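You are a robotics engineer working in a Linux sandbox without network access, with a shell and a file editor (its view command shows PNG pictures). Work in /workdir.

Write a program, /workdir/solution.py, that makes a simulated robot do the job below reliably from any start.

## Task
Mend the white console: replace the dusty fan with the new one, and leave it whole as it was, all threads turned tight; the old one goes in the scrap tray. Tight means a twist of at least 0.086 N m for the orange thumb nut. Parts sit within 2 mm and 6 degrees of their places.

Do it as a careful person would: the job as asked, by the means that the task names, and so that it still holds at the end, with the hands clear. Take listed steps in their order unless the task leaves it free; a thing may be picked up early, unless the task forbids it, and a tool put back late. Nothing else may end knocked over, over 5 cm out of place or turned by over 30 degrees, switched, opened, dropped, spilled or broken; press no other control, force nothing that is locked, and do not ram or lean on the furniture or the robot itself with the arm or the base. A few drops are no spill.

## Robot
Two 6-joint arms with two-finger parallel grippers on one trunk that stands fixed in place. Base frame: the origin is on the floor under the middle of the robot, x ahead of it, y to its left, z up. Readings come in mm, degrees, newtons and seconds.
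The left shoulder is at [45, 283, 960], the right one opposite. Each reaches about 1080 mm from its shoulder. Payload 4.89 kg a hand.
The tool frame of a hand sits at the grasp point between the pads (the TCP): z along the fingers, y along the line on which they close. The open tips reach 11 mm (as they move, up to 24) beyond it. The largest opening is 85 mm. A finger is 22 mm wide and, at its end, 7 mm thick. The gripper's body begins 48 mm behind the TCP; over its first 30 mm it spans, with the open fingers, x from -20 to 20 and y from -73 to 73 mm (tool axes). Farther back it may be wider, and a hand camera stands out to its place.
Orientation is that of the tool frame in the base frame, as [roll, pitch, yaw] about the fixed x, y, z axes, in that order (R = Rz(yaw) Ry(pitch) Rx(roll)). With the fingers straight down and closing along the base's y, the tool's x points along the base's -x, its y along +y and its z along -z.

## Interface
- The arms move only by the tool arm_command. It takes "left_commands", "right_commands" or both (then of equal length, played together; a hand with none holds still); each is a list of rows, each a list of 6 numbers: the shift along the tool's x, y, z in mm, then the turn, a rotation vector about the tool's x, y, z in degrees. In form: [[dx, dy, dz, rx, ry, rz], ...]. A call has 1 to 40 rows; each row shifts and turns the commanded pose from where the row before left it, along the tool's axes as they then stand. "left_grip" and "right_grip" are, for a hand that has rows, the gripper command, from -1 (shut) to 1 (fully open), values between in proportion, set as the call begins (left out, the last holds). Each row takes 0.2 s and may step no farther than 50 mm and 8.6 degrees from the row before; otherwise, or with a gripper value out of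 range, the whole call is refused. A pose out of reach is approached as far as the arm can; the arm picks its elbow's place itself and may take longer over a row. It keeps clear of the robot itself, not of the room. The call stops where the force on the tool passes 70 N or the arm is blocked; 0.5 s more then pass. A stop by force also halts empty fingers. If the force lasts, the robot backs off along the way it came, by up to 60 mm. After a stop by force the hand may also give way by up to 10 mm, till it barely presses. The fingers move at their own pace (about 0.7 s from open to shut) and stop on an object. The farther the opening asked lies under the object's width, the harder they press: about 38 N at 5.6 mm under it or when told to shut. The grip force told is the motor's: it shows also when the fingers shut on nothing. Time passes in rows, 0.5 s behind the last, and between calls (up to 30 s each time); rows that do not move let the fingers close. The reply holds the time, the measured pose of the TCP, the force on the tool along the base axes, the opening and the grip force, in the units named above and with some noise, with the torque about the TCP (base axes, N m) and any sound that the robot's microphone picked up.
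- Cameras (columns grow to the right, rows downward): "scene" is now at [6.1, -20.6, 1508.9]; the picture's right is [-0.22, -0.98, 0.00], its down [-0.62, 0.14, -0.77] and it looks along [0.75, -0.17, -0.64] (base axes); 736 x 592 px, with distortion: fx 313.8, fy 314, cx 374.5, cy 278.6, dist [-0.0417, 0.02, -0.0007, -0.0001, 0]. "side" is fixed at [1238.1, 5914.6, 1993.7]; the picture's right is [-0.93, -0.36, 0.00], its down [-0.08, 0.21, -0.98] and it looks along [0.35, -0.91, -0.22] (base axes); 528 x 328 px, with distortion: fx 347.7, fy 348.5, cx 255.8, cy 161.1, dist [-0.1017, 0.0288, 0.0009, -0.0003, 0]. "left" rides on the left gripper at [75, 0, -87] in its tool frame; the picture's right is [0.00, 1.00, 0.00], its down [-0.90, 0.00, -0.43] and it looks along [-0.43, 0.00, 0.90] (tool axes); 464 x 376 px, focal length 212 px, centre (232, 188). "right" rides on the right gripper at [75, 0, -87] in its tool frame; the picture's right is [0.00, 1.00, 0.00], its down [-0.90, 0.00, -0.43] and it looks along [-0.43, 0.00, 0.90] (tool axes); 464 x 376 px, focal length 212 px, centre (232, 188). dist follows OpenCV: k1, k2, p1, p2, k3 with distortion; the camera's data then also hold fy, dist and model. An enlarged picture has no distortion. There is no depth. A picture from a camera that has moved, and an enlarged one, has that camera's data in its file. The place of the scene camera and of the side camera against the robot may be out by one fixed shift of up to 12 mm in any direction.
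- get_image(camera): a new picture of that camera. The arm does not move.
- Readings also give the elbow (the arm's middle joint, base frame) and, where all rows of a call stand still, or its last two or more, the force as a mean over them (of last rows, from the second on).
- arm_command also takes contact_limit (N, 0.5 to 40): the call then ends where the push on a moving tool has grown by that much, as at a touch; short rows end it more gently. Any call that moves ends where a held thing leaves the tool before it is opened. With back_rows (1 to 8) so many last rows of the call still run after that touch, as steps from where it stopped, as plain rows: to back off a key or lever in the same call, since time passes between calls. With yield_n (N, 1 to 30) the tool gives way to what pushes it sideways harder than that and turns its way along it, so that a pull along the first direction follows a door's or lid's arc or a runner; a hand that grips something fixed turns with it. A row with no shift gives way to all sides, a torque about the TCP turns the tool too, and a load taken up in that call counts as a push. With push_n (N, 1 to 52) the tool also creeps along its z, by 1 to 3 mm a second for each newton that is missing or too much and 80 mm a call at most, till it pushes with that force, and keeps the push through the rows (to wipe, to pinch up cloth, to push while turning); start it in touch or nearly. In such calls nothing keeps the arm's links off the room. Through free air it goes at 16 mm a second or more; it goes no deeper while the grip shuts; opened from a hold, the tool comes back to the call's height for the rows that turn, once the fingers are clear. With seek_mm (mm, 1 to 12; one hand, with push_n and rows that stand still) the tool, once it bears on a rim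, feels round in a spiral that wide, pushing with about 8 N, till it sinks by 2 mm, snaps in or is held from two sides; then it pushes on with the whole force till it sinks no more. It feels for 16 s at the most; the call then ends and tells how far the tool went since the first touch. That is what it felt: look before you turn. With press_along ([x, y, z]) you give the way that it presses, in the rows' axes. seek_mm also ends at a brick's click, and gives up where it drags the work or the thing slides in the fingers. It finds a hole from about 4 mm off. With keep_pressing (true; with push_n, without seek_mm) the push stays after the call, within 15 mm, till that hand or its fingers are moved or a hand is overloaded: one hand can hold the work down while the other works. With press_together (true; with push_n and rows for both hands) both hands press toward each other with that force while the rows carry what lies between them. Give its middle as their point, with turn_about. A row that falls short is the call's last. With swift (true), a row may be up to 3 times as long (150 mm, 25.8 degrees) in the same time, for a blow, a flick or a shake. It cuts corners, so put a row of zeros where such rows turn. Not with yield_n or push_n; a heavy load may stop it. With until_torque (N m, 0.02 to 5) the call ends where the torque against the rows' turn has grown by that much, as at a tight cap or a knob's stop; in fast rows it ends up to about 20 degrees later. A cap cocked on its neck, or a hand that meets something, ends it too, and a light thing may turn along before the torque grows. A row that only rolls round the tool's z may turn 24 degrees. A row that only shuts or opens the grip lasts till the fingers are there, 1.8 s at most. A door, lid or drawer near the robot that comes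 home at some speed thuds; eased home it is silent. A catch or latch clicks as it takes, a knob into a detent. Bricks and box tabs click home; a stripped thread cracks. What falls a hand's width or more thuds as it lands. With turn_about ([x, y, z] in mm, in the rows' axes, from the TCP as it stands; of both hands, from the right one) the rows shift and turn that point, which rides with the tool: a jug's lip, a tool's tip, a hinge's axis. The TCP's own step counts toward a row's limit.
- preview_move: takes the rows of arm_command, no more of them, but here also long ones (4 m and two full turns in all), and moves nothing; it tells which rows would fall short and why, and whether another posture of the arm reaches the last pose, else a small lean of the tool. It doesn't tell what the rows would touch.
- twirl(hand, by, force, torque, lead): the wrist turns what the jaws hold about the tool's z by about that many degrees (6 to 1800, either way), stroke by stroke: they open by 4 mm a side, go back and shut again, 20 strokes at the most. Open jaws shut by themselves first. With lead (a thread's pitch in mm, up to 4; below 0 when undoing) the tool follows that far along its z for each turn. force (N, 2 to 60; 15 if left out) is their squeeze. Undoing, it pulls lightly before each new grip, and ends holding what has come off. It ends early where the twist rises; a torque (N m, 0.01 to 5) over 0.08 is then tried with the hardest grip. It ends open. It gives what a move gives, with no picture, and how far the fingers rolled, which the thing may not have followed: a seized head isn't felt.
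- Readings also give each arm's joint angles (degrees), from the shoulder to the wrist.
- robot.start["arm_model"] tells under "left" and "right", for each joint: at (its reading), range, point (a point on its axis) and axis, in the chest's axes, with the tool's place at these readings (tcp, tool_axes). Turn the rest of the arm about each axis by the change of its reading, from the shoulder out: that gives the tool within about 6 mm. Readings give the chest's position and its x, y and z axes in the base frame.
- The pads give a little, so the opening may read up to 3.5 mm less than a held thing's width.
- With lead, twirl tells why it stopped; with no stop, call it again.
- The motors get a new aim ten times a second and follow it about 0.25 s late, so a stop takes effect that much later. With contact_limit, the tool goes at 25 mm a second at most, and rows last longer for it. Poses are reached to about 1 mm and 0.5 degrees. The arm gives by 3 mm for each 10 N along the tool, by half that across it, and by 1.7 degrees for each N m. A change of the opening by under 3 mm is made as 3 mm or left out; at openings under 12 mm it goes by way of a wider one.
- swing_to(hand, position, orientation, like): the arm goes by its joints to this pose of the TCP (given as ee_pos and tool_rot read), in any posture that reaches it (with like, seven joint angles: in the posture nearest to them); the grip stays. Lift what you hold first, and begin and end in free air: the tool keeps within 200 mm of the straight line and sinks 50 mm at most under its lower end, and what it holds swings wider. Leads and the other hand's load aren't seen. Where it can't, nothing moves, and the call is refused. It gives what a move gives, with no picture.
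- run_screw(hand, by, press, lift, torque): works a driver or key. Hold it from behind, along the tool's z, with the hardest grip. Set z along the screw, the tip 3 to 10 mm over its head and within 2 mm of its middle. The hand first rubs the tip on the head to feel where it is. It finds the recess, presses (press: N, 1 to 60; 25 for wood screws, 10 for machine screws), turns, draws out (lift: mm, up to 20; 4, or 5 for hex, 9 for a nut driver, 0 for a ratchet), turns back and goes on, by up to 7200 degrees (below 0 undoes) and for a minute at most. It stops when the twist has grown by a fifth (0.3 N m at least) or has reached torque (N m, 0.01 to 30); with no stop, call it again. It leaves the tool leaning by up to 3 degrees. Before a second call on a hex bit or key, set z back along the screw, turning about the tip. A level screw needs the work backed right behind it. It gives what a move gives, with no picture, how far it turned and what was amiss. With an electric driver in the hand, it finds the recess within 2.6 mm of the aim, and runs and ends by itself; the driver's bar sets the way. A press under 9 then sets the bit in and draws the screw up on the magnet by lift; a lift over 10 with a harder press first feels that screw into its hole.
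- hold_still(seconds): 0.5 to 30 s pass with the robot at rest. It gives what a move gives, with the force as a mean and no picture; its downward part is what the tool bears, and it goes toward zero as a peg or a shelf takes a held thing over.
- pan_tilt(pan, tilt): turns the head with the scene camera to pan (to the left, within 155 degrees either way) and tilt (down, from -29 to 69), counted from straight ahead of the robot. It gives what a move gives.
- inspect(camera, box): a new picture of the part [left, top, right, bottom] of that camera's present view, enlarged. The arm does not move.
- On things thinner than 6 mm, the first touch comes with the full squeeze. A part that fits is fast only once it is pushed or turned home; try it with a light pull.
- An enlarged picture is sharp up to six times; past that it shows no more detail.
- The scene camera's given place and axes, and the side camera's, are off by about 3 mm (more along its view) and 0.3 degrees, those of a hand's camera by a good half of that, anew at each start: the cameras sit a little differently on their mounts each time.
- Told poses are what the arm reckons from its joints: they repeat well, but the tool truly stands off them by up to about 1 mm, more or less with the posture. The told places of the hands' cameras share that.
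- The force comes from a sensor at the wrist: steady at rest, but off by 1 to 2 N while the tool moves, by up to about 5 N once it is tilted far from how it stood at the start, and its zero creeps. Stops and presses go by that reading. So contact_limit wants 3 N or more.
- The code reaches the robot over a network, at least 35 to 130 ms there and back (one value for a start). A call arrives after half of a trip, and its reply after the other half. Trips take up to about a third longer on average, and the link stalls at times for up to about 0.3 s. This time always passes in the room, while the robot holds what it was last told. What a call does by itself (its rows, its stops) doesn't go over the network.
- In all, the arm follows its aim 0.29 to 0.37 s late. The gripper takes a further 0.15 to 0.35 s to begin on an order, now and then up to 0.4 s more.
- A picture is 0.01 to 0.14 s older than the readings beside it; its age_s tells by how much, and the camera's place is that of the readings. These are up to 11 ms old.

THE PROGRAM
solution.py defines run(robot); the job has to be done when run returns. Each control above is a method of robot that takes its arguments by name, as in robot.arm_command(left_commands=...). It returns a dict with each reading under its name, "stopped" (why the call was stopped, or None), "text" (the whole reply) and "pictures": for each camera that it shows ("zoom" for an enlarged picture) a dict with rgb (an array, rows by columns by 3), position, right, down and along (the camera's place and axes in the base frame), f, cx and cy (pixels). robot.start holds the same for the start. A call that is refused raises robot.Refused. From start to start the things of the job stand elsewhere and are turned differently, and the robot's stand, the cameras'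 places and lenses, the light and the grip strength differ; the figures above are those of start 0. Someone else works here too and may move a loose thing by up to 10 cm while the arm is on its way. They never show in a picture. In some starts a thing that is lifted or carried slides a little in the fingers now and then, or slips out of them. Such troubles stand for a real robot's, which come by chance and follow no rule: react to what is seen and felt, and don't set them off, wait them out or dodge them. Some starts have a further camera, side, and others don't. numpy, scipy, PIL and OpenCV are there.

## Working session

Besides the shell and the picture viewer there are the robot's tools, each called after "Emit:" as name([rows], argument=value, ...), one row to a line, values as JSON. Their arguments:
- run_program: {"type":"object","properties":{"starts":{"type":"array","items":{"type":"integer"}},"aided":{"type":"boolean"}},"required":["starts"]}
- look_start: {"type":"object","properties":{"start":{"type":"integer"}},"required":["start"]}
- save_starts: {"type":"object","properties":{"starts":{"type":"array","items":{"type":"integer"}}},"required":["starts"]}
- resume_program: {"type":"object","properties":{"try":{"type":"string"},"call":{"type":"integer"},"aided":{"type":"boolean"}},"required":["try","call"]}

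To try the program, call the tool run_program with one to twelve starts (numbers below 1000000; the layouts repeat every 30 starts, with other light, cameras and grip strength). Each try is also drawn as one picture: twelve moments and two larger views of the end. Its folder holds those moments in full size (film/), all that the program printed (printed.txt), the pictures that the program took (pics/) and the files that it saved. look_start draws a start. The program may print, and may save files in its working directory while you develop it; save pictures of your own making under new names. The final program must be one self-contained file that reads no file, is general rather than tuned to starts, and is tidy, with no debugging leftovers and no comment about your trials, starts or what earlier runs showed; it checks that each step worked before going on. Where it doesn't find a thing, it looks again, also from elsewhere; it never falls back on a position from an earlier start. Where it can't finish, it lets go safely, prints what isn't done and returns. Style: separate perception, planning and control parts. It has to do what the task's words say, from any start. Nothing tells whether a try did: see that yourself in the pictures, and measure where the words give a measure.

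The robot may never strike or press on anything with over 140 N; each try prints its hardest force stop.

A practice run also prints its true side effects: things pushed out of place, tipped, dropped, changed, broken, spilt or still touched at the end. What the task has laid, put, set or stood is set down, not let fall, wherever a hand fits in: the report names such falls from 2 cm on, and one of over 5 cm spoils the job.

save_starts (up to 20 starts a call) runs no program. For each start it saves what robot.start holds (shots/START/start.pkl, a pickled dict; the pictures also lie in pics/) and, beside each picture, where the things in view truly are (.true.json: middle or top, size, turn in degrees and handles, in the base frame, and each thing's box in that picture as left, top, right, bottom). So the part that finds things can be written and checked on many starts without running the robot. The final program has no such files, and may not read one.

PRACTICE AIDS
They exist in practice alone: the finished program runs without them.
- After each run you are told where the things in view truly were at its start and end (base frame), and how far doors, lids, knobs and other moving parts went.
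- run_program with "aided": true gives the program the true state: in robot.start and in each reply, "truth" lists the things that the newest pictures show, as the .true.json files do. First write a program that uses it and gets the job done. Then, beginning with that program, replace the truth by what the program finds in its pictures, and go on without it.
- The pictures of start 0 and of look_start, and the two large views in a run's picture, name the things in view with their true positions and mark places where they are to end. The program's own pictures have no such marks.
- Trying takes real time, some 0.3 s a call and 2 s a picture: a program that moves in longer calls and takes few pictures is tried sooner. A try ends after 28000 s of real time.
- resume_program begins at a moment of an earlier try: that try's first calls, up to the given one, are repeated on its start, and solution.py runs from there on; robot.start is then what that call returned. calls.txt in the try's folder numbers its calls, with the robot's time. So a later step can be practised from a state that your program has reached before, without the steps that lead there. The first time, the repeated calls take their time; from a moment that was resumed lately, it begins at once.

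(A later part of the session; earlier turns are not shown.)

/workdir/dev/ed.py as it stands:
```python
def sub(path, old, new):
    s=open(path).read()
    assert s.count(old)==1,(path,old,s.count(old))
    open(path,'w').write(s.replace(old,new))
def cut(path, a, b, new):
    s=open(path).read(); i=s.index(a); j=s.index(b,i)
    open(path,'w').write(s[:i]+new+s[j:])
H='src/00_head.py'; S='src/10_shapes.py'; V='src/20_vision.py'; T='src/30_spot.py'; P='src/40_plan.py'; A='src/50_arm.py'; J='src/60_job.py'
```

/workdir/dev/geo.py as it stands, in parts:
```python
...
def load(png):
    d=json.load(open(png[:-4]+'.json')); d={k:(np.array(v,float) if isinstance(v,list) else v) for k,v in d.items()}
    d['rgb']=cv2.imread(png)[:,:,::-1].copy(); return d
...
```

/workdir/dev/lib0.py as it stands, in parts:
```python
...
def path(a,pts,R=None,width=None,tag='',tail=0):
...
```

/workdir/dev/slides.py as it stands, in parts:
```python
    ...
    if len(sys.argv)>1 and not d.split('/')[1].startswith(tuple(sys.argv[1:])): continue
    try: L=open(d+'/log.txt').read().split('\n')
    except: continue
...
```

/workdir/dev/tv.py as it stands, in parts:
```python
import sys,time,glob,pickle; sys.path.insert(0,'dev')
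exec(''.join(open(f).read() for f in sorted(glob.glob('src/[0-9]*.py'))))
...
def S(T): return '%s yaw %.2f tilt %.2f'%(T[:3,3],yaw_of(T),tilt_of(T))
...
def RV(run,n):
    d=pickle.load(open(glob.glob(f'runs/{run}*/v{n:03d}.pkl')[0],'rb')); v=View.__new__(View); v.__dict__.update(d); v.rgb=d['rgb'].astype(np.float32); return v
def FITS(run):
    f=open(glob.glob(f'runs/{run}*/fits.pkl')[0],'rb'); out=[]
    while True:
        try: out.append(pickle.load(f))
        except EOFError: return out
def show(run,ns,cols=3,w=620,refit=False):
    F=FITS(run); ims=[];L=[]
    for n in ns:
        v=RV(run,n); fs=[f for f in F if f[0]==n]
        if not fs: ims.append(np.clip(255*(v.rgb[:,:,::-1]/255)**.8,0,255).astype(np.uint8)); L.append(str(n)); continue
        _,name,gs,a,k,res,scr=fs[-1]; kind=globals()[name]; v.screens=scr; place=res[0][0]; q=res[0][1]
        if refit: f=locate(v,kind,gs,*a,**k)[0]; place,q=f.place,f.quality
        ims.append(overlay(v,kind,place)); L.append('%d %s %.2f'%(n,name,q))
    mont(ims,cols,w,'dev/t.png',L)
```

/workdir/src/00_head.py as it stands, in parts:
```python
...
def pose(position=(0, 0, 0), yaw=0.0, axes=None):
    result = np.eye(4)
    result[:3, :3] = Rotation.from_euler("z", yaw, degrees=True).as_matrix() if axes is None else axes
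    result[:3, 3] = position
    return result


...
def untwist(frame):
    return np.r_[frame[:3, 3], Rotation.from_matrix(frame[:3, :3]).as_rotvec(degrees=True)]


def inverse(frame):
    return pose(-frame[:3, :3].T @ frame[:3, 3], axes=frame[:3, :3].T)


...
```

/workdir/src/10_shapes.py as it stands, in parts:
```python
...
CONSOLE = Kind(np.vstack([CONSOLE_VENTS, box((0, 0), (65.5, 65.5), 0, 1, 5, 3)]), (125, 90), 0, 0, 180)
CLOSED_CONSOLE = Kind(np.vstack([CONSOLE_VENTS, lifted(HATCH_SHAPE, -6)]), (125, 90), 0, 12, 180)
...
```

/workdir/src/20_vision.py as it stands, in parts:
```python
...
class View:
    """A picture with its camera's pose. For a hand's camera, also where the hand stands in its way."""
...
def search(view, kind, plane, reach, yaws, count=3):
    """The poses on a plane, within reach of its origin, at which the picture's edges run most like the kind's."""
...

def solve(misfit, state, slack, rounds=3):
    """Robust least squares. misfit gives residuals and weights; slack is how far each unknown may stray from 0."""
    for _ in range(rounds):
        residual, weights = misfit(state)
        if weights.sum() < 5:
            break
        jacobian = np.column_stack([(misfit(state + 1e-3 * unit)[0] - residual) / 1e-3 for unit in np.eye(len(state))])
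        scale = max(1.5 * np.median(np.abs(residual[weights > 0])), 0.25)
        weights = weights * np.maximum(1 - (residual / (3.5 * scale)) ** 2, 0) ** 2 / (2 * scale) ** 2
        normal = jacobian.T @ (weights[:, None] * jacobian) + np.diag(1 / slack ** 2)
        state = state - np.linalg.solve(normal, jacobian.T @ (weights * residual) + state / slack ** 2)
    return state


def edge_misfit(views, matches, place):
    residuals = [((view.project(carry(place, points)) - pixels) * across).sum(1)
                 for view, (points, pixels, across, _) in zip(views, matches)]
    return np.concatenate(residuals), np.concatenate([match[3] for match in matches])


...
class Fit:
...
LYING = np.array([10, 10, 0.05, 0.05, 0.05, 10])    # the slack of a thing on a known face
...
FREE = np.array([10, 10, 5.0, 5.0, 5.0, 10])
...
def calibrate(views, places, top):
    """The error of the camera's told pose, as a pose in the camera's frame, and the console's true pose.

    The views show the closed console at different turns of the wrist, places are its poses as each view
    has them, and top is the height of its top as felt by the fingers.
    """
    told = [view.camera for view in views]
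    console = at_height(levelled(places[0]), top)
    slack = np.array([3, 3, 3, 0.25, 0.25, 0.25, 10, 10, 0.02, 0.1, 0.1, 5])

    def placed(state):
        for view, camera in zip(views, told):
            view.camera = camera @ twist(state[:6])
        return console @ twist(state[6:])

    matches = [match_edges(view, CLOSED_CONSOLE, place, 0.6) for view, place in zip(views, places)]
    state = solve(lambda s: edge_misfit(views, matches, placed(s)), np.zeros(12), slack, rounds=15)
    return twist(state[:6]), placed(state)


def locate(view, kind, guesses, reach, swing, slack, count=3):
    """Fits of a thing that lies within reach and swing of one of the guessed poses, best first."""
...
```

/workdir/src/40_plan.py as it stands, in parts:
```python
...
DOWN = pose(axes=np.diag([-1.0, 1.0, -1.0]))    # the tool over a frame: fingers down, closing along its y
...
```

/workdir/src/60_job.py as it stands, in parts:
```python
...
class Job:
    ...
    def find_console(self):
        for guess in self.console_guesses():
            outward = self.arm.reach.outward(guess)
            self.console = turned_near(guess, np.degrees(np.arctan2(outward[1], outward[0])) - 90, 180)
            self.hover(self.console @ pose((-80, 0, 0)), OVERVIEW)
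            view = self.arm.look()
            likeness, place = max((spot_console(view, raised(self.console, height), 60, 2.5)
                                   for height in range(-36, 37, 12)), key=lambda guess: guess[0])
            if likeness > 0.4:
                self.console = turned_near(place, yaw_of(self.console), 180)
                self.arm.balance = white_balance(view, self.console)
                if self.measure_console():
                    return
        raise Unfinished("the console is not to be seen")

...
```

```bash
cd /workdir && cat > /tmp/a.py <<'E'
exec(open('dev/tv.py').read())
run='036_start19'
T=pose((711,-110,818),-45)
for n in (2,3,7,9,11):
    v=RV(run,n)
    kind=CLOSED_CONSOLE if n<8 else CONSOLE
    fs=locate(v,kind,[T],9,2,FREE,count=4)
    print(n,'tool',S(inverse(T)@v.tool@DOWN))
    for f in fs: print('   ',S(inverse(T)@f.place),round(f.merit,2))
    fs=locate(v,CONSOLE,[T],9,2,LYING,count=4)
    for f in fs: print('   C',S(inverse(T)@f.place),round(f.merit,2))
show(run,[2,3,7,9],2,900)
E
python3 /tmp/a.py; ls runs/036_start19/pics | head; cat runs/036_start19/pics/*right*.json | head -50
```

```text
2 tool [-0.17  0.92 61.69] yaw 179.86 tilt 0.30
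    [-3.12 -0.36 -0.32] yaw 0.04 tilt 0.24 1.0
    [-9.1  -0.36 -0.34] yaw 0.04 tilt 0.25 0.88
    [-3.11 -6.35 -0.27] yaw 0.06 tilt 0.27 0.86
    [ 2.91 -0.36 -0.37] yaw 0.04 tilt 0.25 0.85
   C [-3.13 -0.43 -0.04] yaw 0.04 tilt 0.03 0.99
   C [-3.12 -6.42 -0.03] yaw 0.07 tilt 0.03 0.86
   C [-3.14 10.14 -0.04] yaw 0.05 tilt 0.03 0.85
   C [ 2.85 -0.43 -0.05] yaw 0.04 tilt 0.05 0.75
3 tool [-0.95  1.18 61.42] yaw 0.21 tilt 0.14
    [ 0.82 -0.17 -0.55] yaw 0.04 tilt 0.11 1.0
    [ 6.8  -0.16 -0.58] yaw 0.03 tilt 0.06 0.89
    [ 0.82 -6.18 -0.52] yaw 0.01 tilt 0.12 0.86
    [-5.2  -0.17 -0.56] yaw 0.03 tilt 0.09 0.85
   C [ 0.8  -0.1  -0.12] yaw 0.03 tilt 0.09 0.94
   C [ 0.79 10.47 -0.1 ] yaw 0.03 tilt 0.09 0.81
   C [  0.8  -10.71  -0.11] yaw 0.03 tilt 0.10 0.8
   C [ 6.82 -0.1  -0.11] yaw 0.02 tilt 0.11 0.73
7 tool [-3.58  0.02 49.21] yaw -0.36 tilt 0.32
    [ 0.52 -0.01 -0.49] yaw 0.03 tilt 0.17 1.0
    [ 0.52 -6.02 -0.45] yaw 0.01 tilt 0.20 0.88
    [ 6.52 -0.02 -0.52] yaw 0.03 tilt 0.16 0.88
    [-5.5  -0.01 -0.5 ] yaw 0.03 tilt 0.15 0.86
   C [ 0.48 -0.03 -0.14] yaw 0.03 tilt 0.13 0.9
   C [  0.49 -10.63  -0.12] yaw 0.03 tilt 0.13 0.79
   C [ 0.48 10.55 -0.13] yaw 0.03 tilt 0.13 0.78
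   C [-5.48 -0.03 -0.15] yaw 0.03 tilt 0.16 0.75
9 tool [-5.96  0.62 49.11] yaw 0.19 tilt 0.29
    [ 0.44  0.15 -0.41] yaw 0.05 tilt 0.16 1.0
    [ 0.48  8.11 -0.18] yaw 0.07 tilt 0.32 0.87
    [ 0.49 -7.6  -0.2 ] yaw 0.06 tilt 0.29 0.86
    [ 6.41  0.18 -0.51] yaw 0.06 tilt 0.12 0.75
   C [ 0.43  0.12 -0.14] yaw 0.06 tilt 0.14 1.0
   C [ 0.43  8.08 -0.11] yaw 0.07 tilt 0.16 0.87
   C [ 0.45 -7.65 -0.11] yaw 0.06 tilt 0.17 0.86
   C [ 6.4   0.14 -0.13] yaw 0.07 tilt 0.11 0.73
11 tool [-5.23 -1.89 49.74] yaw -0.35 tilt 0.13
    [ 0.56 -0.22 -0.48] yaw 0.05 tilt 0.10 1.0
    [ 0.59  7.4  -0.35] yaw 0.04 tilt 0.20 0.89
    [ 0.6  -7.97 -0.35] yaw 0.05 tilt 0.19 0.86
    [ 6.53 -0.21 -0.54] yaw 0.05 tilt 0.05 0.75
   C [ 0.55 -0.22 -0.14] yaw 0.05 tilt 0.12 1.0
   C [ 0.56  7.48 -0.11] yaw 0.04 tilt 0.15 0.89
   C [ 0.57 -8.06 -0.11] yaw 0.04 tilt 0.15 0.86
   C [ 6.54 -0.19 -0.11] yaw 0.06 tilt 0.10 0.74
000_left.json
000_left.png
000_right.json
000_right.png
000_scene.json
000_scene.png
000_side.json
000_side.png
005_right.json
005_right.png
{"position": [587.5, -306.9, 1173.5], "right": [-0.0017, 1.0, 0.0009], "down": [0.9032, 0.0012, 0.4292], "along": [0.4292, 0.0015, -0.9032], "f": 211.8, "cx": 232.0, "cy": 188.0, "age_s": 0.033}{"position": [591.8, -4.3, 1066.2], "right": [0.7048, 0.7094, -0.0016], "down": [0.6421, -0.6371, 0.4264], "along": [0.3014, -0.3016, -0.9045], "f": 211.8, "cx": 232.0, "cy": 188.0, "age_s": 0.03}{"position": [764.5, -162.8, 967.4], "right": [-0.7088, -0.7054, -0.0026], "down": [-0.6367, 0.6383, 0.4327], "along": [-0.3035, 0.3084, -0.9016], "f": 211.8, "cx": 232.0, "cy": 188.0, "age_s": 0.027}{"position": [657.9, -55.5, 967.3], "right": [0.7045, 0.7097, -0.0009], "down": [0.6407, -0.6356, 0.4306], "along": [0.305, -0.304, -0.9025], "f": 211.8, "cx":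 232.0, "cy": 188.0, "age_s": 0.017}{"position": [563.2, 36.3, 1065.5], "right": [0.7042, 0.71, -0.0001], "down": [0.6402, -0.635, 0.4323], "along": [0.3069, -0.3044, -0.9018], "f": 211.8, "cx": 232.0, "cy": 188.0, "age_s": 0.035}{"position": [344.9, 185.7, 1067.3], "right": [0.7116, 0.7026, 0.0006], "down": [0.6355, -0.6439, 0.4261], "along": [0.2998, -0.3028, -0.9047], "f": 211.8, "cx": 232.0, "cy": 188.0, "age_s": 0.028}{"position": [840.5, -238.3, 1064.5], "right": [0.7046, 0.7096, 0.0005], "down": [0.6411, -0.6368, 0.4283], "along": [0.3043, -0.3015, -0.9036], "f": 211.8, "cx": 232.0, "cy": 188.0, "age_s": 0.031}{"position": [655.5, -53.7, 954.8], "right": [0.7116, 0.7026, -0.0007], "down": [0.6332, -0.6408, 0.4341], "along": [0.3045, -0.3093, -0.9008], "f": 211.8, "cx": 232.0, "cy": 188.0, "age_s": 0.045}{"position": [653.9, -52.1, 954.8], "right": [0.7047, 0.7095, -0.0023], "down": [0.6402, -0.6346, 0.4329], "along": [0.3057, -0.3065, -0.9015], "f": 211.8, "cx": 232.0, "cy": 188.0, "age_s": 0.042}{"position": [653.4, -54.4, 955.9], "right": [0.7114, 0.7028, -0.0002], "down": [0.6355, -0.6431, 0.4273], "along": [0.3002, -0.3042, -0.9041], "f": 211.8, "cx": 232.0, "cy": 188.0, "age_s": 0.023}{"position": [467.0, 45.4, 1066.0], "right": [0.7098, 0.7044, 0.001], "down": [0.6374, -0.6427, 0.4252], "along": [0.3002, -0.3012, -0.9051], "f": 211.8, "cx": 232.0, "cy": 188.0, "age_s": 0.038}
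```

View /workdir/dev/t.png

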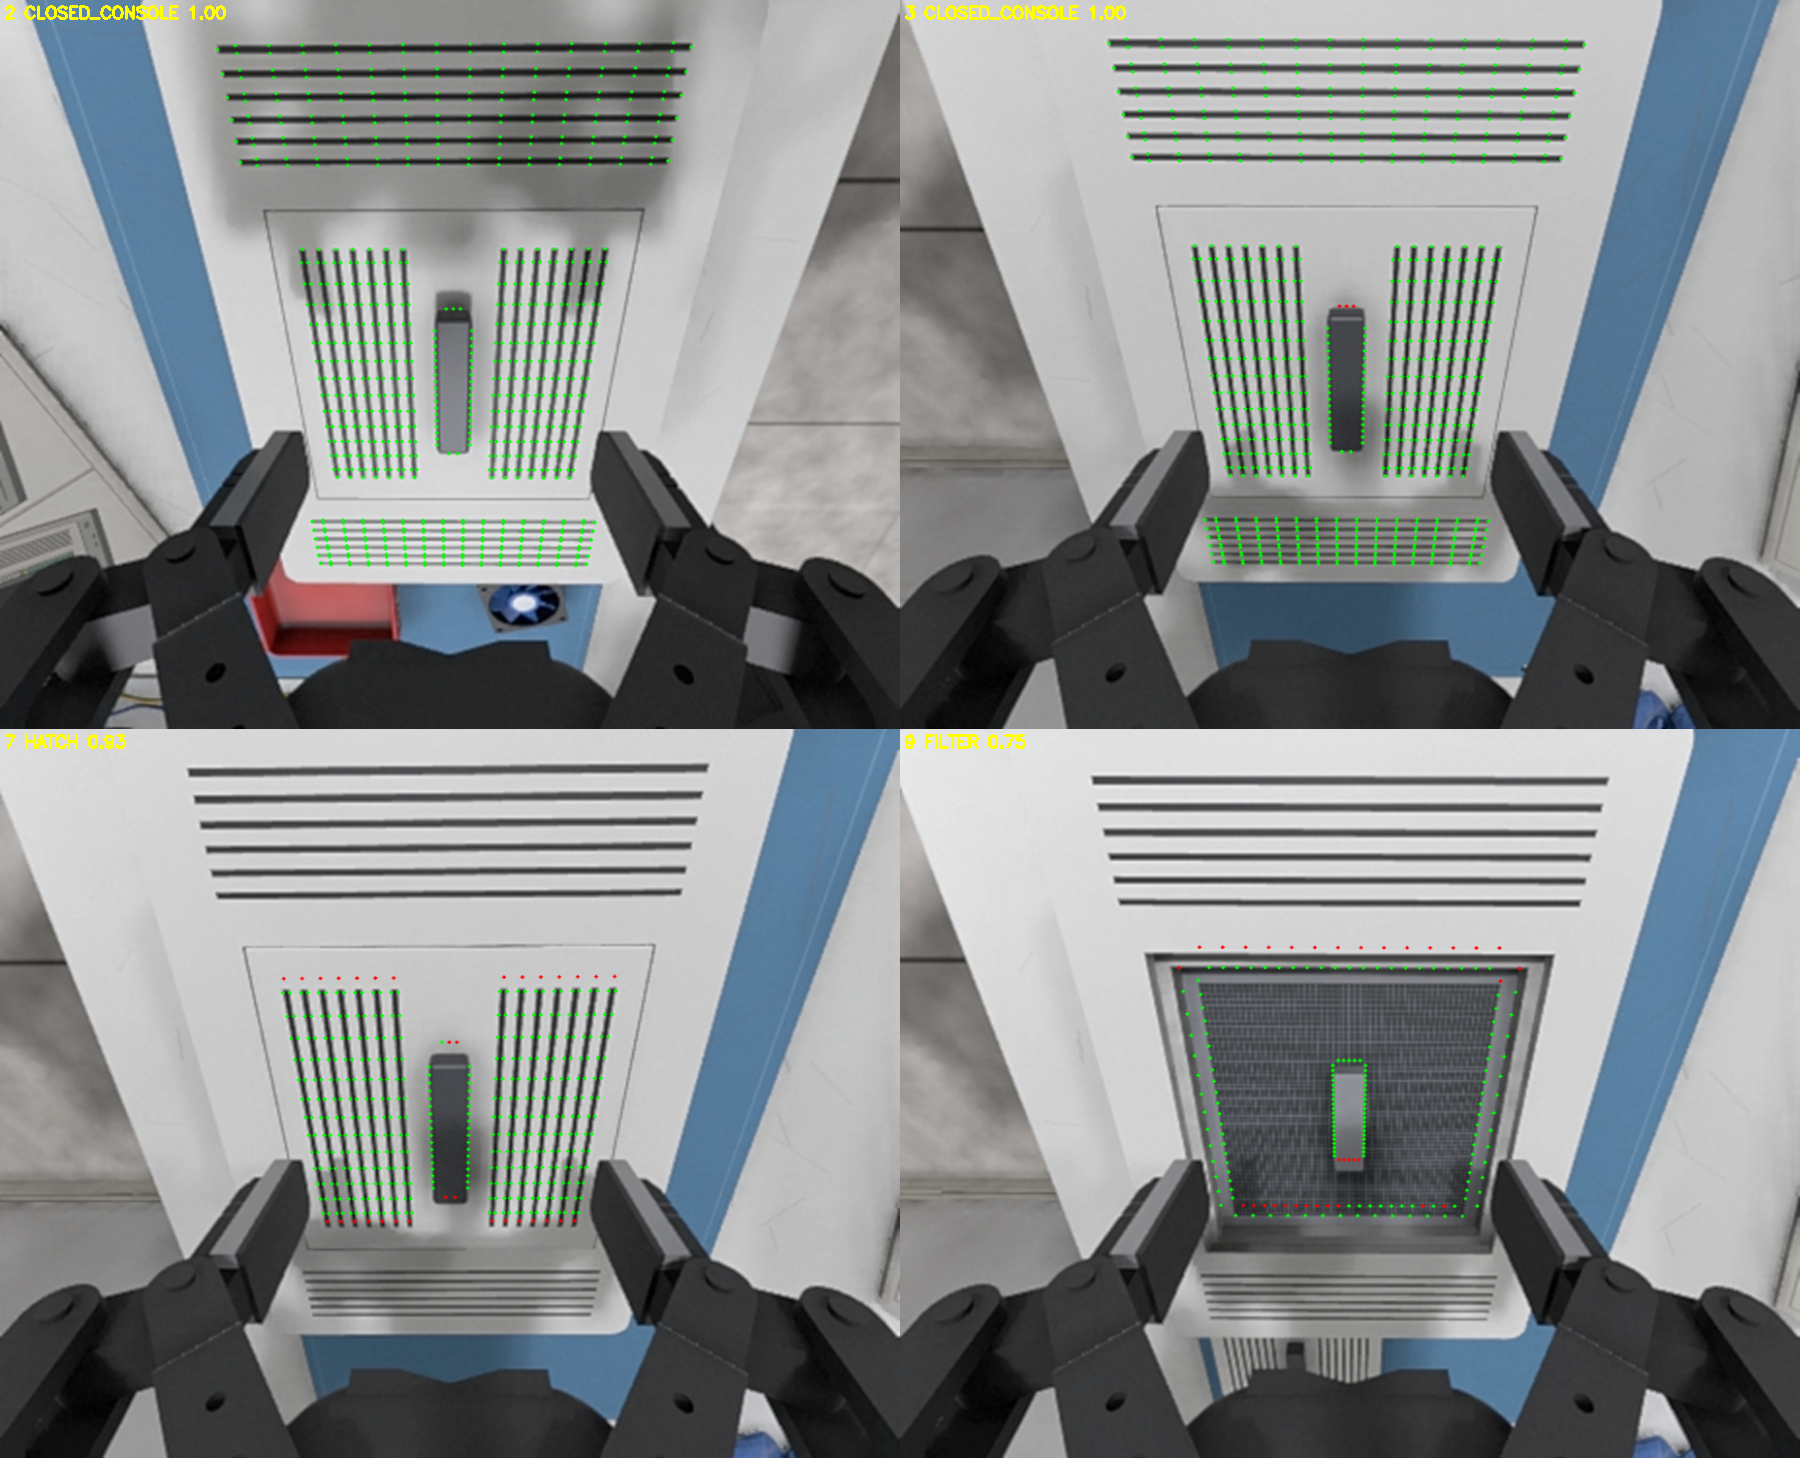

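```bash
cd /workdir && dev/fl 036_start13 339 430 200
```

```text
STEP 8 call 171
put_in new fan t320 #171
take new fan t320 #171
find new fan t320 #171
examine new fan t320 #171
  #172 t324  n11 {'t_grip': 1.0} [-184.48  -62.85   49.  ] y2.30 t0.31 j77 F [0.3, 0.2, -0.9] Tz 0.02 w 84.7 0.0 
  #174 t325  n2 {'t_grip': 1.0} [-260.63  -65.75   50.31] y3.00 t0.28 j82 F [0.2, -0.4, -0.2] Tz -0.01 w 84.7 0.1 
    fit v27 FAN [-257.8   -63.24  -67.7 ] y3.07 t0.17 vs guess [ 1.78  2.52 10.34 -0.12 -0.18  0.22] q [1.0, 1.0, 1.0, 1.0] seen 0.71 0.4s
    fit v28 FAN [-257.72  -63.21  -68.14] y3.05 t0.13 vs guess [ 1.86  2.54  9.9  -0.12 -0.14  0.19] q [1.0, 1.0, 1.0, 1.0] seen 0.78 0.4s
close_on new fan t325 #175
  #176 t327  n1 {'t_grip': 0.67} [-256.95  -64.18   50.22] y3.00 t0.20 j82 F [-0.8, 0.6, -1.0] Tz -0.01 w 70.9 0.1 
  #177 t332  n20 {'_limit': 6} [-257.19  -63.83  -29.68] y3.00 t0.20 j82 F [0.2, 0.5, -0.5] Tz 0.0 w 70.9 0.1 
  #178 t334  n7 {'_limit': 6} [-257.26  -63.59  -45.38] y3.00 t0.20 j82 F [-0.5, 0.8, -0.4] Tz -0.02 w 70.9 0.0 
  #179 t335  n1 {'t_grip': 0.45} [-257.26  -63.73  -45.28] y3.00 t0.10 j82 F [-0.5, 0.1, -0.5] Tz 0.0 w 61.9 0.2 
  #180 t337  n1 {'t_grip': -1.0} [-257.26  -63.73  -44.98] y3.00 t0.01 j82 F [-0.4, 0.5, 2.4] Tz -0.03 w 60.0 34.8 
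      TRUE new fan [-257.55  -63.27  -67.58] y93.10 t0.10 tilt 0 {}
    held [-0.43  0.   -0.36  0.   -0.    0.  ]
  #181 t338  n2 {'_limit': 16.0} [-257.26  -64.02  -41.98] y3.00 t0.11 j82 F [-0.4, 0.1, -1.2] Tz -0.03 w 60.0 34.1 
      TRUE new fan [-257.55  -63.28  -64.58] y93.10 t0.10 tilt 0 {}
  #182 t339  n2 {} [-257.16  -63.55   50.42] y3.00 t0.11 j82 F [0.2, 0.3, -1.8] Tz -0.03 w 60.0 34.1 
      TRUE new fan [-257.52  -63.44   27.42] y93.10 t0.10 tilt 0 {}
lower_over_seat new fan t339 #182
  #183 t341  n6 {} [ 0.25  0.42 50.16] y0.20 t0.27 j67 F [0.2, 0.9, -1.1] Tz 0.0 w 60.0 34.9 
      TRUE new fan [-0.25  0.67 27.46] y90.10 t0.10 tilt 0 {}
      TRUE new fan [ 0.45 -0.04 26.46] y90.10 t0.10 tilt 0 {}
measure_held  t341 #184
    fit v30 FAN [ 0.11  2.75 26.5 ] y0.11 t0.29 vs guess [-0.12  2.55  0.3   0.02  0.03 -0.04] q [0.88, 0.88, 0.88, 0.88] seen 0.74 0.4s
    held [-0.43  0.   -0.36  0.   -0.    0.  ]
!! lower_over_seat Mishap the new fan is not to be made out in the fingers
!! put_in Mishap the new fan is not to be made out in the fingers
put_in new fan t341 #185
lay_aside  t341 #185
survey  t341 #185
  #186 t343  n4 {} [-129.47   -0.79  159.89] y0.10 t0.43 j76 F [0.3, 0.5, -2.2] Tz -0.01 w 60.0 34.4 
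      TRUE new fan [-129.62   -0.47  137.49] y90.10 t0.10 tilt 0 {}
      TRUE new fan [-129.62   -0.47  137.49] y90.10 t0.10 tilt 0 {}
    [('hatch', '[255.15 -37.76 -68.32] y0.03 t0.10'), ('dust filter', '[-424.84  -70.17  -77.1 ] y0.03 t0.10'), ('guard', '[-412.91   37.84  -77.09] y0.03 t0.10'), ('first nut', '[-160.82  -74.01  -67
  #188 t344  n4 {} [-235.67  -63.37   49.81] y0.10 t0.21 j83 F [0.5, 0.7, -0.9] Tz -0.01 w 60.0 35.0 
      TRUE new fan [-235.61  -62.69   27.41] y90.10 t0.10 tilt 0 {}
measure_held  t344 #188
      TRUE new fan [-236.31  -63.4    27.41] y90.10 t0.10 tilt 0 {}
    fit v32 FAN [-236.13  -61.12   26.96] y0.03 t0.29 vs guess [-0.09  2.55  0.26 -0.    0.01 -0.05] q [0.94, 0.94, 0.94, 0.94] seen 0.74 0.3s
    held [-0.43  0.   -0.36  0.   -0.    0.  ]
set_down  t344 #189
  #190 t346  n2 {} [-235.33  -64.03  -13.89] y-0.40 t0.33 j83 F [0.1, 0.2, -0.4] Tz -0.01 w 60.0 34.6 
      TRUE new fan [-235.62  -63.99  -36.59] y89.10 t0.10 tilt 0 {}
  #191 t349  n18 {'_limit': 4.0} [-235.55  -63.62  -44.69] y-0.40 t0.32 j83 F [-0.7, 0.8, 0.5] Tz -0.01 w 60.0 34.4 stopped in row 14 touch
      TRUE new fan [-236.34  -63.23  -67.59] y89.10 t0.10 tilt 0 {}
  #192 t350  n1 {'t_grip': 0.67} [-235.55  -63.62  -44.69] y-0.40 t0.32 j83 F [-0.4, 0.3, -0.1] Tz -0.01 w 70.9 0.0 
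      TRUE new fan [-235.63  -63.94  -67.59] y89.10 t0.10 tilt 0 {}
  #193 t351  n1 {} [-235.54  -63.96  -14.99] y-0.40 t0.33 j83 F [0.0, 0.4, -0.9] Tz -0.03 w 70.9 0.1 
take new fan t351 #193
find new fan t351 #193
examine new fan t351 #193
  #194 t352  n2 {} [-236.59  -64.15   50.41] y-0.40 t0.33 j83 F [-0.2, -0.1, -1.1] Tz -0.02 w 70.9 0.0 
  #195 t353  n2 {'t_grip': 1.0} [-160.29  -63.37   50.49] y-0.40 t0.08 j77 F [-0.4, 0.6, -0.6] Tz -0.01 w 84.7 0.2 
  #197 t354  n2 {'t_grip': 1.0} [-236.16  -64.43   49.91] y-0.40 t0.38 j84 F [0.6, -0.1, -0.7] Tz -0.02 w 84.7 0.1 
    fit v33 FAN [-235.37  -61.28  -68.23] y-0.52 t0.16 vs guess [ 0.73  2.35  9.82 -0.13 -0.18 -0.13] q [1.0, 1.0, 1.0, 1.0] seen 0.71 0.4s
    fit v34 FAN [-236.35  -61.38  -67.73] y-0.47 t0.01 vs guess [-0.25  2.24 10.32 -0.09 -0.03 -0.08] q [1.0, 1.0, 1.0, 1.0] seen 0.78 0.4s
close_on new fan t354 #198
  #199 t357  n1 {'t_grip': 0.67} [-236.59  -61.88   49.11] y-0.40 t0.33 j83 F [-0.2, 0.2, -0.3] Tz 0.0 w 70.9 0.1 
  #200 t362  n20 {'_limit': 6} [-236.97  -61.11  -28.08] y-0.40 t0.33 j83 F [-0.1, 0.4, -0.6] Tz 0.01 w 70.9 0.1 
  #201 t364  n7 {'_limit': 6} [-236.97  -60.94  -45.28] y-0.40 t0.33 j83 F [-0.2, 0.1, -1.0] Tz 0.02 w 70.9 0.1 
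  #202 t365  n1 {'t_grip': 0.45} [-237.04  -61.15  -45.18] y-0.40 t0.64 j83 F [-0.5, 0.0, -0.3] Tz 0.0 w 61.9 0.2 
      TRUE new fan [-236.34  -61.82  -67.59] y90.10 t0.10 tilt 0 {}
  #203 t367  n1 {'t_grip': -1.0} [-237.04  -61.15  -44.98] y-0.40 t0.59 j83 F [-0.1, 0.4, -0.6] Tz -0.02 w 60.0 35.0 
      TRUE new fan [-235.63  -61.11  -67.59] y90.10 t0.10 tilt 0 {}
    held [ 0.82  0.    0.07 -0.   -0.3  -0.  ]
  #204 t368  n2 {'_limit': 16.0} [-237.11  -61.23  -41.18] y-0.40 t0.68 j83 F [0.1, 0.9, -1.3] Tz -0.02 w 60.0 34.4 
      TRUE new fan [-235.63  -61.12  -63.59] y90.10 t0.10 tilt 0 {}
  #205 t369  n2 {} [-236.88  -60.75   50.12] y-0.40 t0.59 j83 F [0.5, 0.3, -1.5] Tz -0.03 w 60.0 34.1 
      TRUE new fan [-235.61  -59.86   27.42] y90.10 t0.10 tilt 0 {}
lower_over_seat new fan t369 #205
  #206 t370  n6 {} [-0.95  0.06 50.46] y0.20 t0.13 j67 F [-0.1, 0.6, -1.0] Tz -0.02 w 60.0 34.4 
      TRUE new fan [ 0.46 -0.04 27.46] y90.10 t0.10 tilt 1 {}
measure_held  t370 #207
      TRUE new fan [ 0.45 -0.04 26.46] y90.10 t0.10 tilt 1 {}
    fit v36 FAN [ 0.5   2.3  27.18] y0.19 t0.72 vs guess [ 0.18  2.48 -0.18 -0.49  0.09  0.01] q [0.87, 0.86, 0.86, 0.86] seen 0.74 0.3s
    held [ 0.82  0.    0.07 -0.   -0.3  -0.  ]
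!! lower_over_seat Mishap the new fan is not to be made out in the fingers
!! put_in Mishap the new fan is not to be made out in the fingers
put_in new fan t370 #208
```

```bash
cd /workdir && cat > /tmp/e.py <<'E'
exec(open('dev/ed.py').read())
sub(V,'''def solve(misfit, state, slack, rounds=3):
    """Robust least squares. misfit gives residuals and weights; slack is how far each unknown may stray from 0."""
''','''def solve(misfit, state, slack, rounds=3, noise=0.25):
    """Robust least squares. misfit gives residuals and weights; slack is how far each unknown may stray from 0.

    Residuals of up to about three times the noise are never left out as strays.
    """
''')
sub(V,"np.median(np.abs(residual[weights > 0])), 0.25)","np.median(np.abs(residual[weights > 0])), noise)")
sub(V,'''    state = solve(lambda s: edge_misfit(views, matches, placed(s)), np.zeros(12), slack, rounds=15)
''','''    state = np.zeros(12)
    for noise in (10.0, 3.0, 1.0, 0.25):
        state = solve(lambda s: edge_misfit(views, matches, placed(s)), state, slack, 5, noise)
''')
E
python3 /tmp/e.py
cat > /tmp/a.py <<'E'
exec(open('dev/tv.py').read())
import re
for d in sorted(glob.glob('runs/03[26]_*')):
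    run=d[5:]+'/'
    log=open(d+'/log.txt').read()
    F=[f for f in FITS(run) if f[1]=='CLOSED_CONSOLE'][-2:]
    views=[RV(run,f[0]) for f in F]; places=[f[5][0][0] for f in F]
    top=views[0].console[2,3]
    err,con=calibrate(views,places,top)
    old=re.search(r'console \[(.*?)\].*cam \[(.*?)\]',log[log.index('measure_console'):].split('   console')[1].join(['   console','']))
    oc=np.array(old.group(1).split(),float); 
    print(run,'gap',(inverse(places[0])@places[1])[:3,3],'new-old',con[:3,3]-oc,'err',untwist(err),'old',np.array(old.group(2).split(),float))
E
python3 /tmp/a.py
```

```text
Traceback (most recent call last):
  File "/tmp/a.py", line 6, in <module>
    F=[f for f in FITS(run) if f[1]=='CLOSED_CONSOLE'][-2:]
                  ~~~~^^^^^
  File "<string>", line 25, in FITS
IndexError: list index out of range
```

```bash
cd /workdir && sed -i "s#runs/{run}\*/v#runs/{run.rstrip(chr(47))}{\"\" if run.endswith(chr(47)) else \"*\"}/v#; s#runs/{run}\*/fits#runs/{run.rstrip(chr(47))}{\"\" if run.endswith(chr(47)) else \"*\"}/fits#" dev/tv.py && python3 - <<'E'
s=open('/workdir/dev/tv.py').read()
import re
i=s.index('def RV'); j=s.index('def show')
s=s[:i]+'''def RD(run): return f'runs/{run}' if os.path.isdir(f'runs/{run}') else sorted(glob.glob(f'runs/{run}*'))[0]
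def RV(run,n):
    d=pickle.load(open(f'{RD(run)}/v{n:03d}.pkl','rb')); v=View.__new__(View); v.__dict__.update(d); v.rgb=d['rgb'].astype(np.float32); return v
def FITS(run):
    f=open(f'{RD(run)}/fits.pkl','rb'); out=[]
    while True:
        try: out.append(pickle.load(f))
        except EOFError: return out
'''+s[j:]
s=s.replace('import sys,time','import os,sys,time')
open('/workdir/dev/tv.py','w').write(s)
E
ls runs; ls runs/032_start0 | head -8; python3 /tmp/a.py
```

```text
003_start21
004_start0
005_start0
006_start0
007_start0
008_start0
009_start0
010_start0
011_start12
011_start18
012_start18
013_start0
014_start0
015_start0
016_start0
017_start1
018_start3
019_start3
020_start0
020_start1
020_start10
020_start13
020_start5
020_start7
021_start10
022_start10
023_start13
024_start13
025_start13
026_start13
027_start13
028_start13
029_start13
030_start13
031_start13
032_start0
032_start1
032_start11
032_start12
032_start17
032_start18
032_start21
032_start22
032_start26
032_start5
032_start7
032_start8
033_start17
034_start17
036_start10
036_start13
036_start14
036_start15
036_start16
036_start19
036_start2
036_start20
036_start3
036_start4
036_start6
036_start9
calls.txt
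film
film.png
fits.pkl
log.txt
pics
printed.txt
solution.py
032_start0/ gap [-2.18  0.78  0.01] new-old [-0.  0.  0.] err [-0.54  1.47 -0.43  0.02  0.05  0.03] old [-0.54  1.48 -0.43  0.02  0.05  0.03]
032_start1/ gap [ 0.54 -0.5   0.16] new-old [-0. -0.  0.] err [ 0.54 -0.97  1.14 -0.05 -0.1  -0.06] old [ 0.54 -0.97  1.14 -0.05 -0.1  -0.06]
032_start11/ gap [-1.62  1.1   0.07] new-old [-0. -0.  0.] err [-0.27 -1.33  3.61 -0.18 -0.1  -0.04] old [-0.28 -1.33  3.61 -0.18 -0.1  -0.04]
032_start12/ gap [ 2.71 -0.44  0.24] new-old [ 0. -0. -0.] err [ 0.38 -0.87 -1.64 -0.05 -0.06 -0.03] old [ 0.38 -0.87 -1.64 -0.05 -0.06 -0.03]
032_start17/ gap [ 2.03 -0.54 -0.08] new-old [-0. -0.  0.] err [ 0.08 -0.98 -0.31 -0.    0.06  0.03] old [ 0.08 -0.98 -0.31 -0.    0.06  0.03]
032_start18/ gap [ 3.8  -1.26  0.12] new-old [ 0. -0.  0.] err [ 0.68 -0.18 -3.24  0.13 -0.02 -0.01] old [ 0.68 -0.18 -3.24  0.13 -0.02 -0.01]
032_start21/ gap [-2.93  1.87 -0.06] new-old [-0. -0.  0.] err [-0.89  0.92  0.59 -0.15 -0.01  0.  ] old [-0.89  0.92  0.59 -0.15 -0.01  0.  ]
032_start22/ gap [-0.6   3.51 -0.22] new-old [ 0.  0. -0.] err [-1.65 -0.73  2.74  0.09 -0.04 -0.  ] old [-1.65 -0.73  2.74  0.09 -0.04 -0.  ]
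032_start26/ gap [-6.01 -2.33 -0.15] new-old [0. 0. 0.] err [0.89 1.85 4.47 0.23 0.1  0.04] old [0.89 1.85 4.47 0.23 0.1  0.04]
032_start5/ gap [0.12 2.49 0.2 ] new-old [0. 0. 0.] err [-1.12  0.7  -1.88 -0.05 -0.04 -0.01] old [-1.12  0.7  -1.88 -0.05 -0.04 -0.01]
032_start7/ gap [ 2.12  4.06 -0.18] new-old [ 0.  0. -0.] err [-1.75 -1.82  2.12  0.13 -0.1  -0.03] old [-1.75 -1.82  2.12  0.13 -0.1  -0.03]
032_start8/ gap [4.01 0.04 0.01] new-old [ 0. -0. -0.] err [ 0.37 -1.05 -1.94  0.08 -0.13 -0.07] old [ 0.37 -1.05 -1.94  0.08 -0.13 -0.07]
036_start10/ gap [ 5.04 -0.05 -0.44] new-old [-0.  0. -0.] err [ 0.02 -1.89 -2.13 -0.04  0.    0.01] old [ 0.02 -1.9  -2.13 -0.04  0.    0.01]
036_start13/ gap [ 0.74  3.01 -0.24] new-old [ 1.75  1.73 -0.  ] err [-1.59 -0.08 -0.02  0.11  0.03  0.03] old [ 0.85 -0.22  0.03  0.08  0.04  0.01]
036_start14/ gap [1.5  1.56 0.03] new-old [-0.  0.  0.] err [-0.81 -1.03  0.12 -0.05  0.01  0.01] old [-0.81 -1.03  0.12 -0.05  0.01  0.01]
036_start15/ gap [0.8  2.4  0.13] new-old [-0. -0.  0.] err [-0.68  0.12 -1.55 -0.06 -0.18 -0.08] old [-0.68  0.12 -1.55 -0.06 -0.18 -0.08]
036_start16/ gap [-3.84 -0.34  0.18] new-old [-0. -0.  0.] err [-0.07 -0.15  4.92  0.02  0.08  0.04] old [-0.07 -0.15  4.92  0.02  0.08  0.04]
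036_start19/ gap [ 3.94  0.19 -0.22] new-old [ 1.35 -1.35 -0.  ] err [ 0.3  -1.69 -0.99  0.01 -0.14 -0.07] old [ 0.35  0.2  -0.12  0.08 -0.15 -0.08]
036_start2/ gap [ 2.93 -1.44 -0.23] new-old [-0. -0. -0.] err [ 0.9  -2.01  0.24 -0.09 -0.06 -0.04] old [ 0.9  -2.01  0.24 -0.09 -0.06 -0.04]
036_start20/ gap [ 1.16 -2.38 -0.1 ] new-old [0. 0. 0.] err [ 1.2  -0.9   0.14 -0.06 -0.   -0.01] old [ 1.2  -0.9   0.14 -0.06 -0.   -0.01]
036_start3/ gap [1.98 0.39 0.1 ] new-old [-0.  0.  0.] err [ 0.32  0.57 -3.69 -0.03 -0.17 -0.09] old [ 0.32  0.57 -3.69 -0.03 -0.17 -0.09]
036_start4/ gap [-1.41 -0.37  0.2 ] new-old [ 0. -0.  0.] err [ 0.33 -0.65  3.65  0.11 -0.05 -0.03] old [ 0.33 -0.65  3.65  0.11 -0.05 -0.03]
036_start6/ gap [0.18 0.16 0.26] new-old [-0. -0. -0.] err [ 0.2  -1.47  2.73 -0.02 -0.1  -0.05] old [ 0.2  -1.47  2.73 -0.03 -0.1  -0.05]
036_start9/ gap [ 1.92 -1.46 -0.25] new-old [ 0. -0. -0.] err [ 0.42 -1.04 -0.7  -0.11  0.11  0.04] old [ 0.42 -1.05 -0.7  -0.11  0.11  0.04]
```

```bash
cd /workdir && dev/fl 036_start19 110 260 170 | grep -v "TRUE" | head -90
```

```text
    fit v11 CONSOLE [ 0.14 -0.35 -0.02] y-0.01 t0.01 vs guess [ 0.14 -0.35 -0.02  0.   -0.01 -0.01] q [0.76] seen 0.95 0.0s
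    fit v12 NUT [-21.28 -23.97 -25.  ] y-0.00 t0.00 vs guess [ 3.72  1.03 -0.   -0.   -0.   -0.  ] q [0.33, 0.15, 0.1] seen 0.77 0.0s
find first nut t88 #55
examine first nut t88 #55
  #56 t89  n2 {'t_grip': 1.0} [ 49.74 -25.04  50.67] y0.15 t0.14 j55 F [-0.5, 0.0, -0.2] Tz 0.0 w 84.8 0.0 
  #58 t90  n2 {'t_grip': 1.0} [-24.5  -24.55  49.23] y0.15 t0.57 j61 F [0.1, -0.1, -0.1] Tz -0.02 w 84.8 0.1 
    fit v13 NUT [-19.18 -25.07 -25.05] y-4.93 t0.11 vs guess [ 5.82 -0.07  0.   -0.   -0.   -4.93] q [0.84, 0.84, 0.69, 0.18] seen 0.57 0.1s
    fit v14 NUT [-19.05 -24.88 -25.05] y1.38 t0.11 vs guess [5.95 0.12 0.   0.   0.01 1.38] q [0.94, 0.94, 0.79, 0.3] seen 0.77 0.1s
close_on first nut t90 #59
  #60 t94  n11 {'t_grip': -0.36} [-19.76 -25.19  50.24] y89.85 t0.11 j-29 F [-0.5, 0.1, -0.1] Tz 0.01 w 27.2 0.2 
  #61 t96  n9 {'_limit': 6} [-19.77 -25.23  14.54] y89.75 t0.04 j-29 F [0.0, 0.0, 0.3] Tz 0.01 w 27.2 0.1 
  #62 t98  n3 {} [-19.13 -24.46  14.24] y90.15 t0.04 j-30 F [-0.5, -0.2, 0.2] Tz 0.0 w 27.2 0.0 
  #63 t99  n3 {} [-19.48 -24.95  14.44] y90.15 t0.11 j-30 F [0.0, 0.3, -0.2] Tz 0.0 w 27.2 0.0 
  #64 t101  n6 {'_limit': 6} [-19.32 -24.8    0.54] y90.15 t0.11 j-30 F [-0.1, -0.2, 0.2] Tz 0.0 w 27.2 0.1 
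  #65 t102  n1 {'t_grip': -0.59} [-19.88 -24.8    0.54] y90.15 t0.04 j-30 F [-1.6, 1.4, 0.0] Tz 0.01 w 17.6 1.4 
  #66 t104  n1 {'t_grip': -1.0} [-20.73 -24.94   0.44] y90.15 t0.20 j-30 F [-3.1, 2.5, -0.1] Tz 0.0 w 16.0 34.2 
    held [ 0.03  0.    0.44 -0.   -0.   -0.  ]
  #67 t105  n2 {'_limit': 9.6} [-20.73 -24.94   0.54] y90.15 t0.20 j-30 F [-0.8, 3.9, -8.4] Tz 0.0 w 16.0 34.4 
  #68 t106  n2 {} [-20.05 -25.61  52.94] y90.15 t0.16 j-30 F [0.7, -0.2, -21.2] Tz -0.01 w 16.0 35.2 
lay_aside  t106 #68
  #69 t108  n11 {} [-202.38  -62.93   52.38] y30.75 t0.58 j44 F [0.5, 0.1, -0.3] Tz 0.01 w 0.0 27.9 stopped in row 8 the held thing left the tool
!! lay_aside Mishap the first nut slipped out of the fingers
!! take_out Mishap the first nut slipped out of the fingers
take_out first nut t108 #69
take first nut t108 #69
find first nut t108 #69
  #70 t110  n4 {'t_grip': 1.0} [-202.5   -62.65  159.88] y-0.25 t0.24 j74 F [-0.3, -0.4, -0.6] Tz -0.01 w 85.3 0.2 
    fit v15 NUT [-154.62  -83.11  -19.42] y1.81 t12.66 vs guess [ 84.07 -20.94  58.93  -3.13 -12.17   1.46] q [1.0, 1.0, 1.0, 0.78] seen 0.77 0.5s
examine first nut t110 #71
  #72 t112  n4 {'t_grip': 1.0} [-79.56 -83.47  50.29] y0.45 t0.12 j62 F [-0.1, -0.2, -0.1] Tz -0.01 w 85.3 0.1 
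  #74 t113  n2 {'t_grip': 1.0} [-154.23  -82.42   49.25] y-0.15 t0.41 j70 F [-0.2, -0.6, 0.1] Tz -0.01 w 85.3 0.0 
    fit v16 NUT [-149.26  -82.5   -25.34] y-0.00 t0.11 vs guess [ 5.35  0.61  0.   -0.    0.   -0.  ] q [0.18, 0.12, 0.1, 0.08] seen 0.57 0.1s
    fit v17 NUT [-156.51  -81.8   -17.35] y-1.49 t0.11 vs guess [-1.89  1.3   8.    0.    0.   -1.49] q [0.45, 0.31, 0.31, 0.29] seen 0.78 0.1s
close_on first nut t113 #75
  #76 t115  n1 {'t_grip': -0.36} [-159.82  -81.78   49.34] y-0.05 t0.14 j70 F [0.1, -0.3, 0.0] Tz 0.01 w 27.2 0.0 
  #77 t117  n6 {'_limit': 6} [-159.57  -81.83   27.84] y-0.15 t0.14 j70 F [0.1, 0.2, 0.1] Tz 0.0 w 27.2 0.0 
  #78 t119  n6 {'_limit': 6} [-159.4   -81.26   14.64] y-0.05 t0.14 j70 F [-0.2, 0.1, 0.1] Tz 0.02 w 27.2 0.1 
  #79 t120  n1 {'t_grip': -0.59} [-159.33  -81.33   14.54] y-0.15 t0.14 j70 F [-0.2, -0.2, 0.3] Tz 0.02 w 17.2 0.1 
  #80 t122  n1 {'t_grip': -1.0} [-159.4   -81.54   14.54] y-0.05 t0.36 j70 F [-1.4, -1.2, 0.2] Tz 0.02 w 16.0 34.9 
    held [-0.02  0.   -0.79 -0.    0.    0.  ]
  #81 t123  n2 {'_limit': 9.6} [-159.33  -81.47   14.64] y-0.05 t0.45 j70 F [-1.5, -0.8, 0.1] Tz 0.02 w 16.0 34.9 stopped in row 2 touch
  #82 t125  n1 {'t_grip': -0.44} [-159.4   -81.4    14.64] y-0.05 t0.33 j70 F [-0.5, -0.2, 0.3] Tz 0.0 w 24.4 0.0 
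!! take Mishap the first nut is stuck
!! take_out Mishap the first nut is stuck
take_out first nut t125 #82
take first nut t125 #82
find first nut t125 #82
examine first nut t125 #82
  #83 t126  n1 {} [-159.53  -81.64   49.14] y-0.05 t0.26 j70 F [-0.3, 0.3, -0.5] Tz -0.03 w 24.4 0.0 
  #84 t127  n2 {'t_grip': 1.0} [-83.66 -81.77  50.28] y-0.05 t0.49 j63 F [-0.1, 0.0, -0.1] Tz -0.01 w 85.3 0.0 
  #86 t129  n2 {'t_grip': 1.0} [-159.61  -81.     49.84] y-0.05 t0.04 j70 F [0.3, -0.2, 0.0] Tz -0.03 w 84.8 0.0 
    fit v18 NUT [-159.4   -81.64  -11.74] y2.21 t0.11 vs guess [-0.1  -0.37 13.61  0.    0.    2.21] q [0.77, 0.47, 0.22, 0.17] seen 0.57 0.1s
    fit v19 NUT [-159.4   -81.38  -11.74] y-0.00 t0.11 vs guess [-0.1  -0.12 13.61  0.    0.   -0.  ] q [0.81, 0.44, 0.42, 0.32] seen 0.77 0.1s
close_on first nut t129 #87
  #88 t131  n1 {'t_grip': -0.36} [-159.89  -81.28   49.54] y-0.05 t0.42 j70 F [0.1, -0.3, -0.2] Tz 0.0 w 27.6 0.0 
  #89 t133  n6 {'_limit': 6} [-160.13  -81.55   28.14] y-0.05 t0.20 j70 F [-0.3, -0.1, 0.3] Tz -0.01 w 27.6 0.0 
  #90 t134  n3 {} [-159.07  -81.76   28.14] y-0.05 t0.20 j70 F [-0.2, -0.1, -0.2] Tz -0.01 w 27.6 0.0 
  #91 t136  n3 {} [-159.64  -81.2    28.34] y-0.05 t0.20 j70 F [-0.3, -0.1, 0.0] Tz -0.02 w 27.6 0.0 
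  #92 t138  n6 {'_limit': 6} [-159.61  -80.9    13.64] y-0.05 t0.17 j70 F [0.0, -0.2, 0.7] Tz 0.0 w 27.2 0.0 
  #93 t139  n1 {'t_grip': -0.59} [-159.68  -80.97   13.74] y-0.05 t0.17 j70 F [-0.1, -0.2, 0.5] Tz -0.01 w 17.6 0.0 
  #94 t141  n1 {'t_grip': -1.0} [-159.68  -81.54   13.84] y-0.05 t0.35 j70 F [-0.3, -0.1, 0.2] Tz 0.03 w 16.0 35.0 
    held [ 0.22  0.    0.22 -0.   -0.2   0.  ]
  #95 t142  n2 {'_limit': 9.6} [-159.89  -81.89   13.84] y0.05 t0.55 j70 F [-0.8, -0.6, 0.6] Tz 0.04 w 16.0 34.8 stopped in row 2 touch
  #96 t143  n1 {'t_grip': -0.44} [-159.75  -81.61   14.14] y0.05 t0.55 j70 F [0.0, 0.0, 0.5] Tz 0.0 w 24.4 0.1 
!! take Mishap the first nut is stuck
!! take_out Mishap the first nut is stuck
take_out first nut t143 #96
take first nut t143 #96
find first nut t143 #96
examine first nut t143 #96
  #97 t144  n1 {} [-159.82  -81.92   49.14] y0.05 t0.55 j70 F [-0.3, 0.2, -0.4] Tz -0.02 w 24.4 0.0 
  #98 t146  n2 {'t_grip': 1.0} [-84.72 -80.99  50.38] y0.05 t0.26 j63 F [-0.3, -0.1, 0.1] Tz -0.01 w 85.3 0.1 
  #100 t147  n2 {'t_grip': 1.0} [-159.75  -82.13   49.54] y-0.05 t0.41 j70 F [0.1, 0.0, -0.1] Tz -0.02 w 85.3 0.0 
    fit v20 NUT [-159.46  -81.76  -11.53] y4.67 t0.11 vs guess [ 0.26 -0.1  13.82  0.    0.    4.67] q [0.81, 0.52, 0.44, 0.33] seen 0.57 0.1s
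    fit v21 NUT [-159.28  -81.42  -11.53] y0.12 t0.11 vs guess [ 0.44  0.23 13.82  0.    0.    0.12] q [0.79, 0.41, 0.38, 0.33] seen 0.77 0.1s
close_on first nut t147 #101
  #102 t150  n1 {'t_grip': -0.36} [-160.81  -81.21   49.44] y0.05 t0.19 j70 F [-0.1, -0.4, -0.3] Tz -0.02 w 26.7 0.1 
  #103 t152  n5 {'_limit': 6} [-160.84  -81.13   29.84] y0.05 t0.32 j70 F [-0.4, 0.0, 0.2] Tz 0.01 w 26.7 0.2 
  #104 t153  n3 {} [-159.64  -81.34   30.04] y0.15 t0.38 j70 F [-0.2, 0.2, -0.1] Tz -0.03 w 26.7 0.1 
  #105 t154  n3 {} [-160.84  -80.84   30.04] y-0.15 t0.38 j70 F [-0.1, 0.1, 0.0] Tz 0.0 w 26.7 0.1 
  #106 t156  n3 {} [-160.49  -81.62   30.04] y-0.15 t0.38 j70 F [-0.1, -0.2, -0.4] Tz 0.0 w 26.7 0.0 
  #107 t158  n6 {'_limit': 6} [-160.46  -81.47   16.34] y-0.15 t0.38 j70 F [-0.2, -0.2, 0.4] Tz 0.0 w 26.7 0.1 
  #108 t159  n1 {'t_grip': -0.59} [-160.46  -81.47   16.34] y-0.15 t0.45 j70 F [-0.1, -0.1, 0.1] Tz 0.01 w 17.6 0.0 
  #109 t160  n1 {'t_grip': -1.0} [-160.46  -81.75   16.34] y-0.15 t0.48 j70 F [-1.5, -1.1, 0.3] Tz 0.01 w 15.5 35.0 
    held [ 0.18  0.   -0.35 -0.   -0.3   0.  ]
  #110 t162  n2 {'_limit': 9.6} [-160.46  -81.75   16.34] y-0.15 t0.48 j70 F [-1.5, -0.6, 0.6] Tz 0.03 w 15.5 35.0 stopped in row 2 touch
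  #111 t163  n1 {'t_grip': -0.44} [-160.39  -81.54   16.54] y-0.15 t0.48 j70 F [-0.1, 0.1, 0.2] Tz 0.0 w 24.4 0.0 
!! take Mishap the first nut is stuck
!! take_out Mishap the first nut is stuck
take_out first nut t163 #111
```

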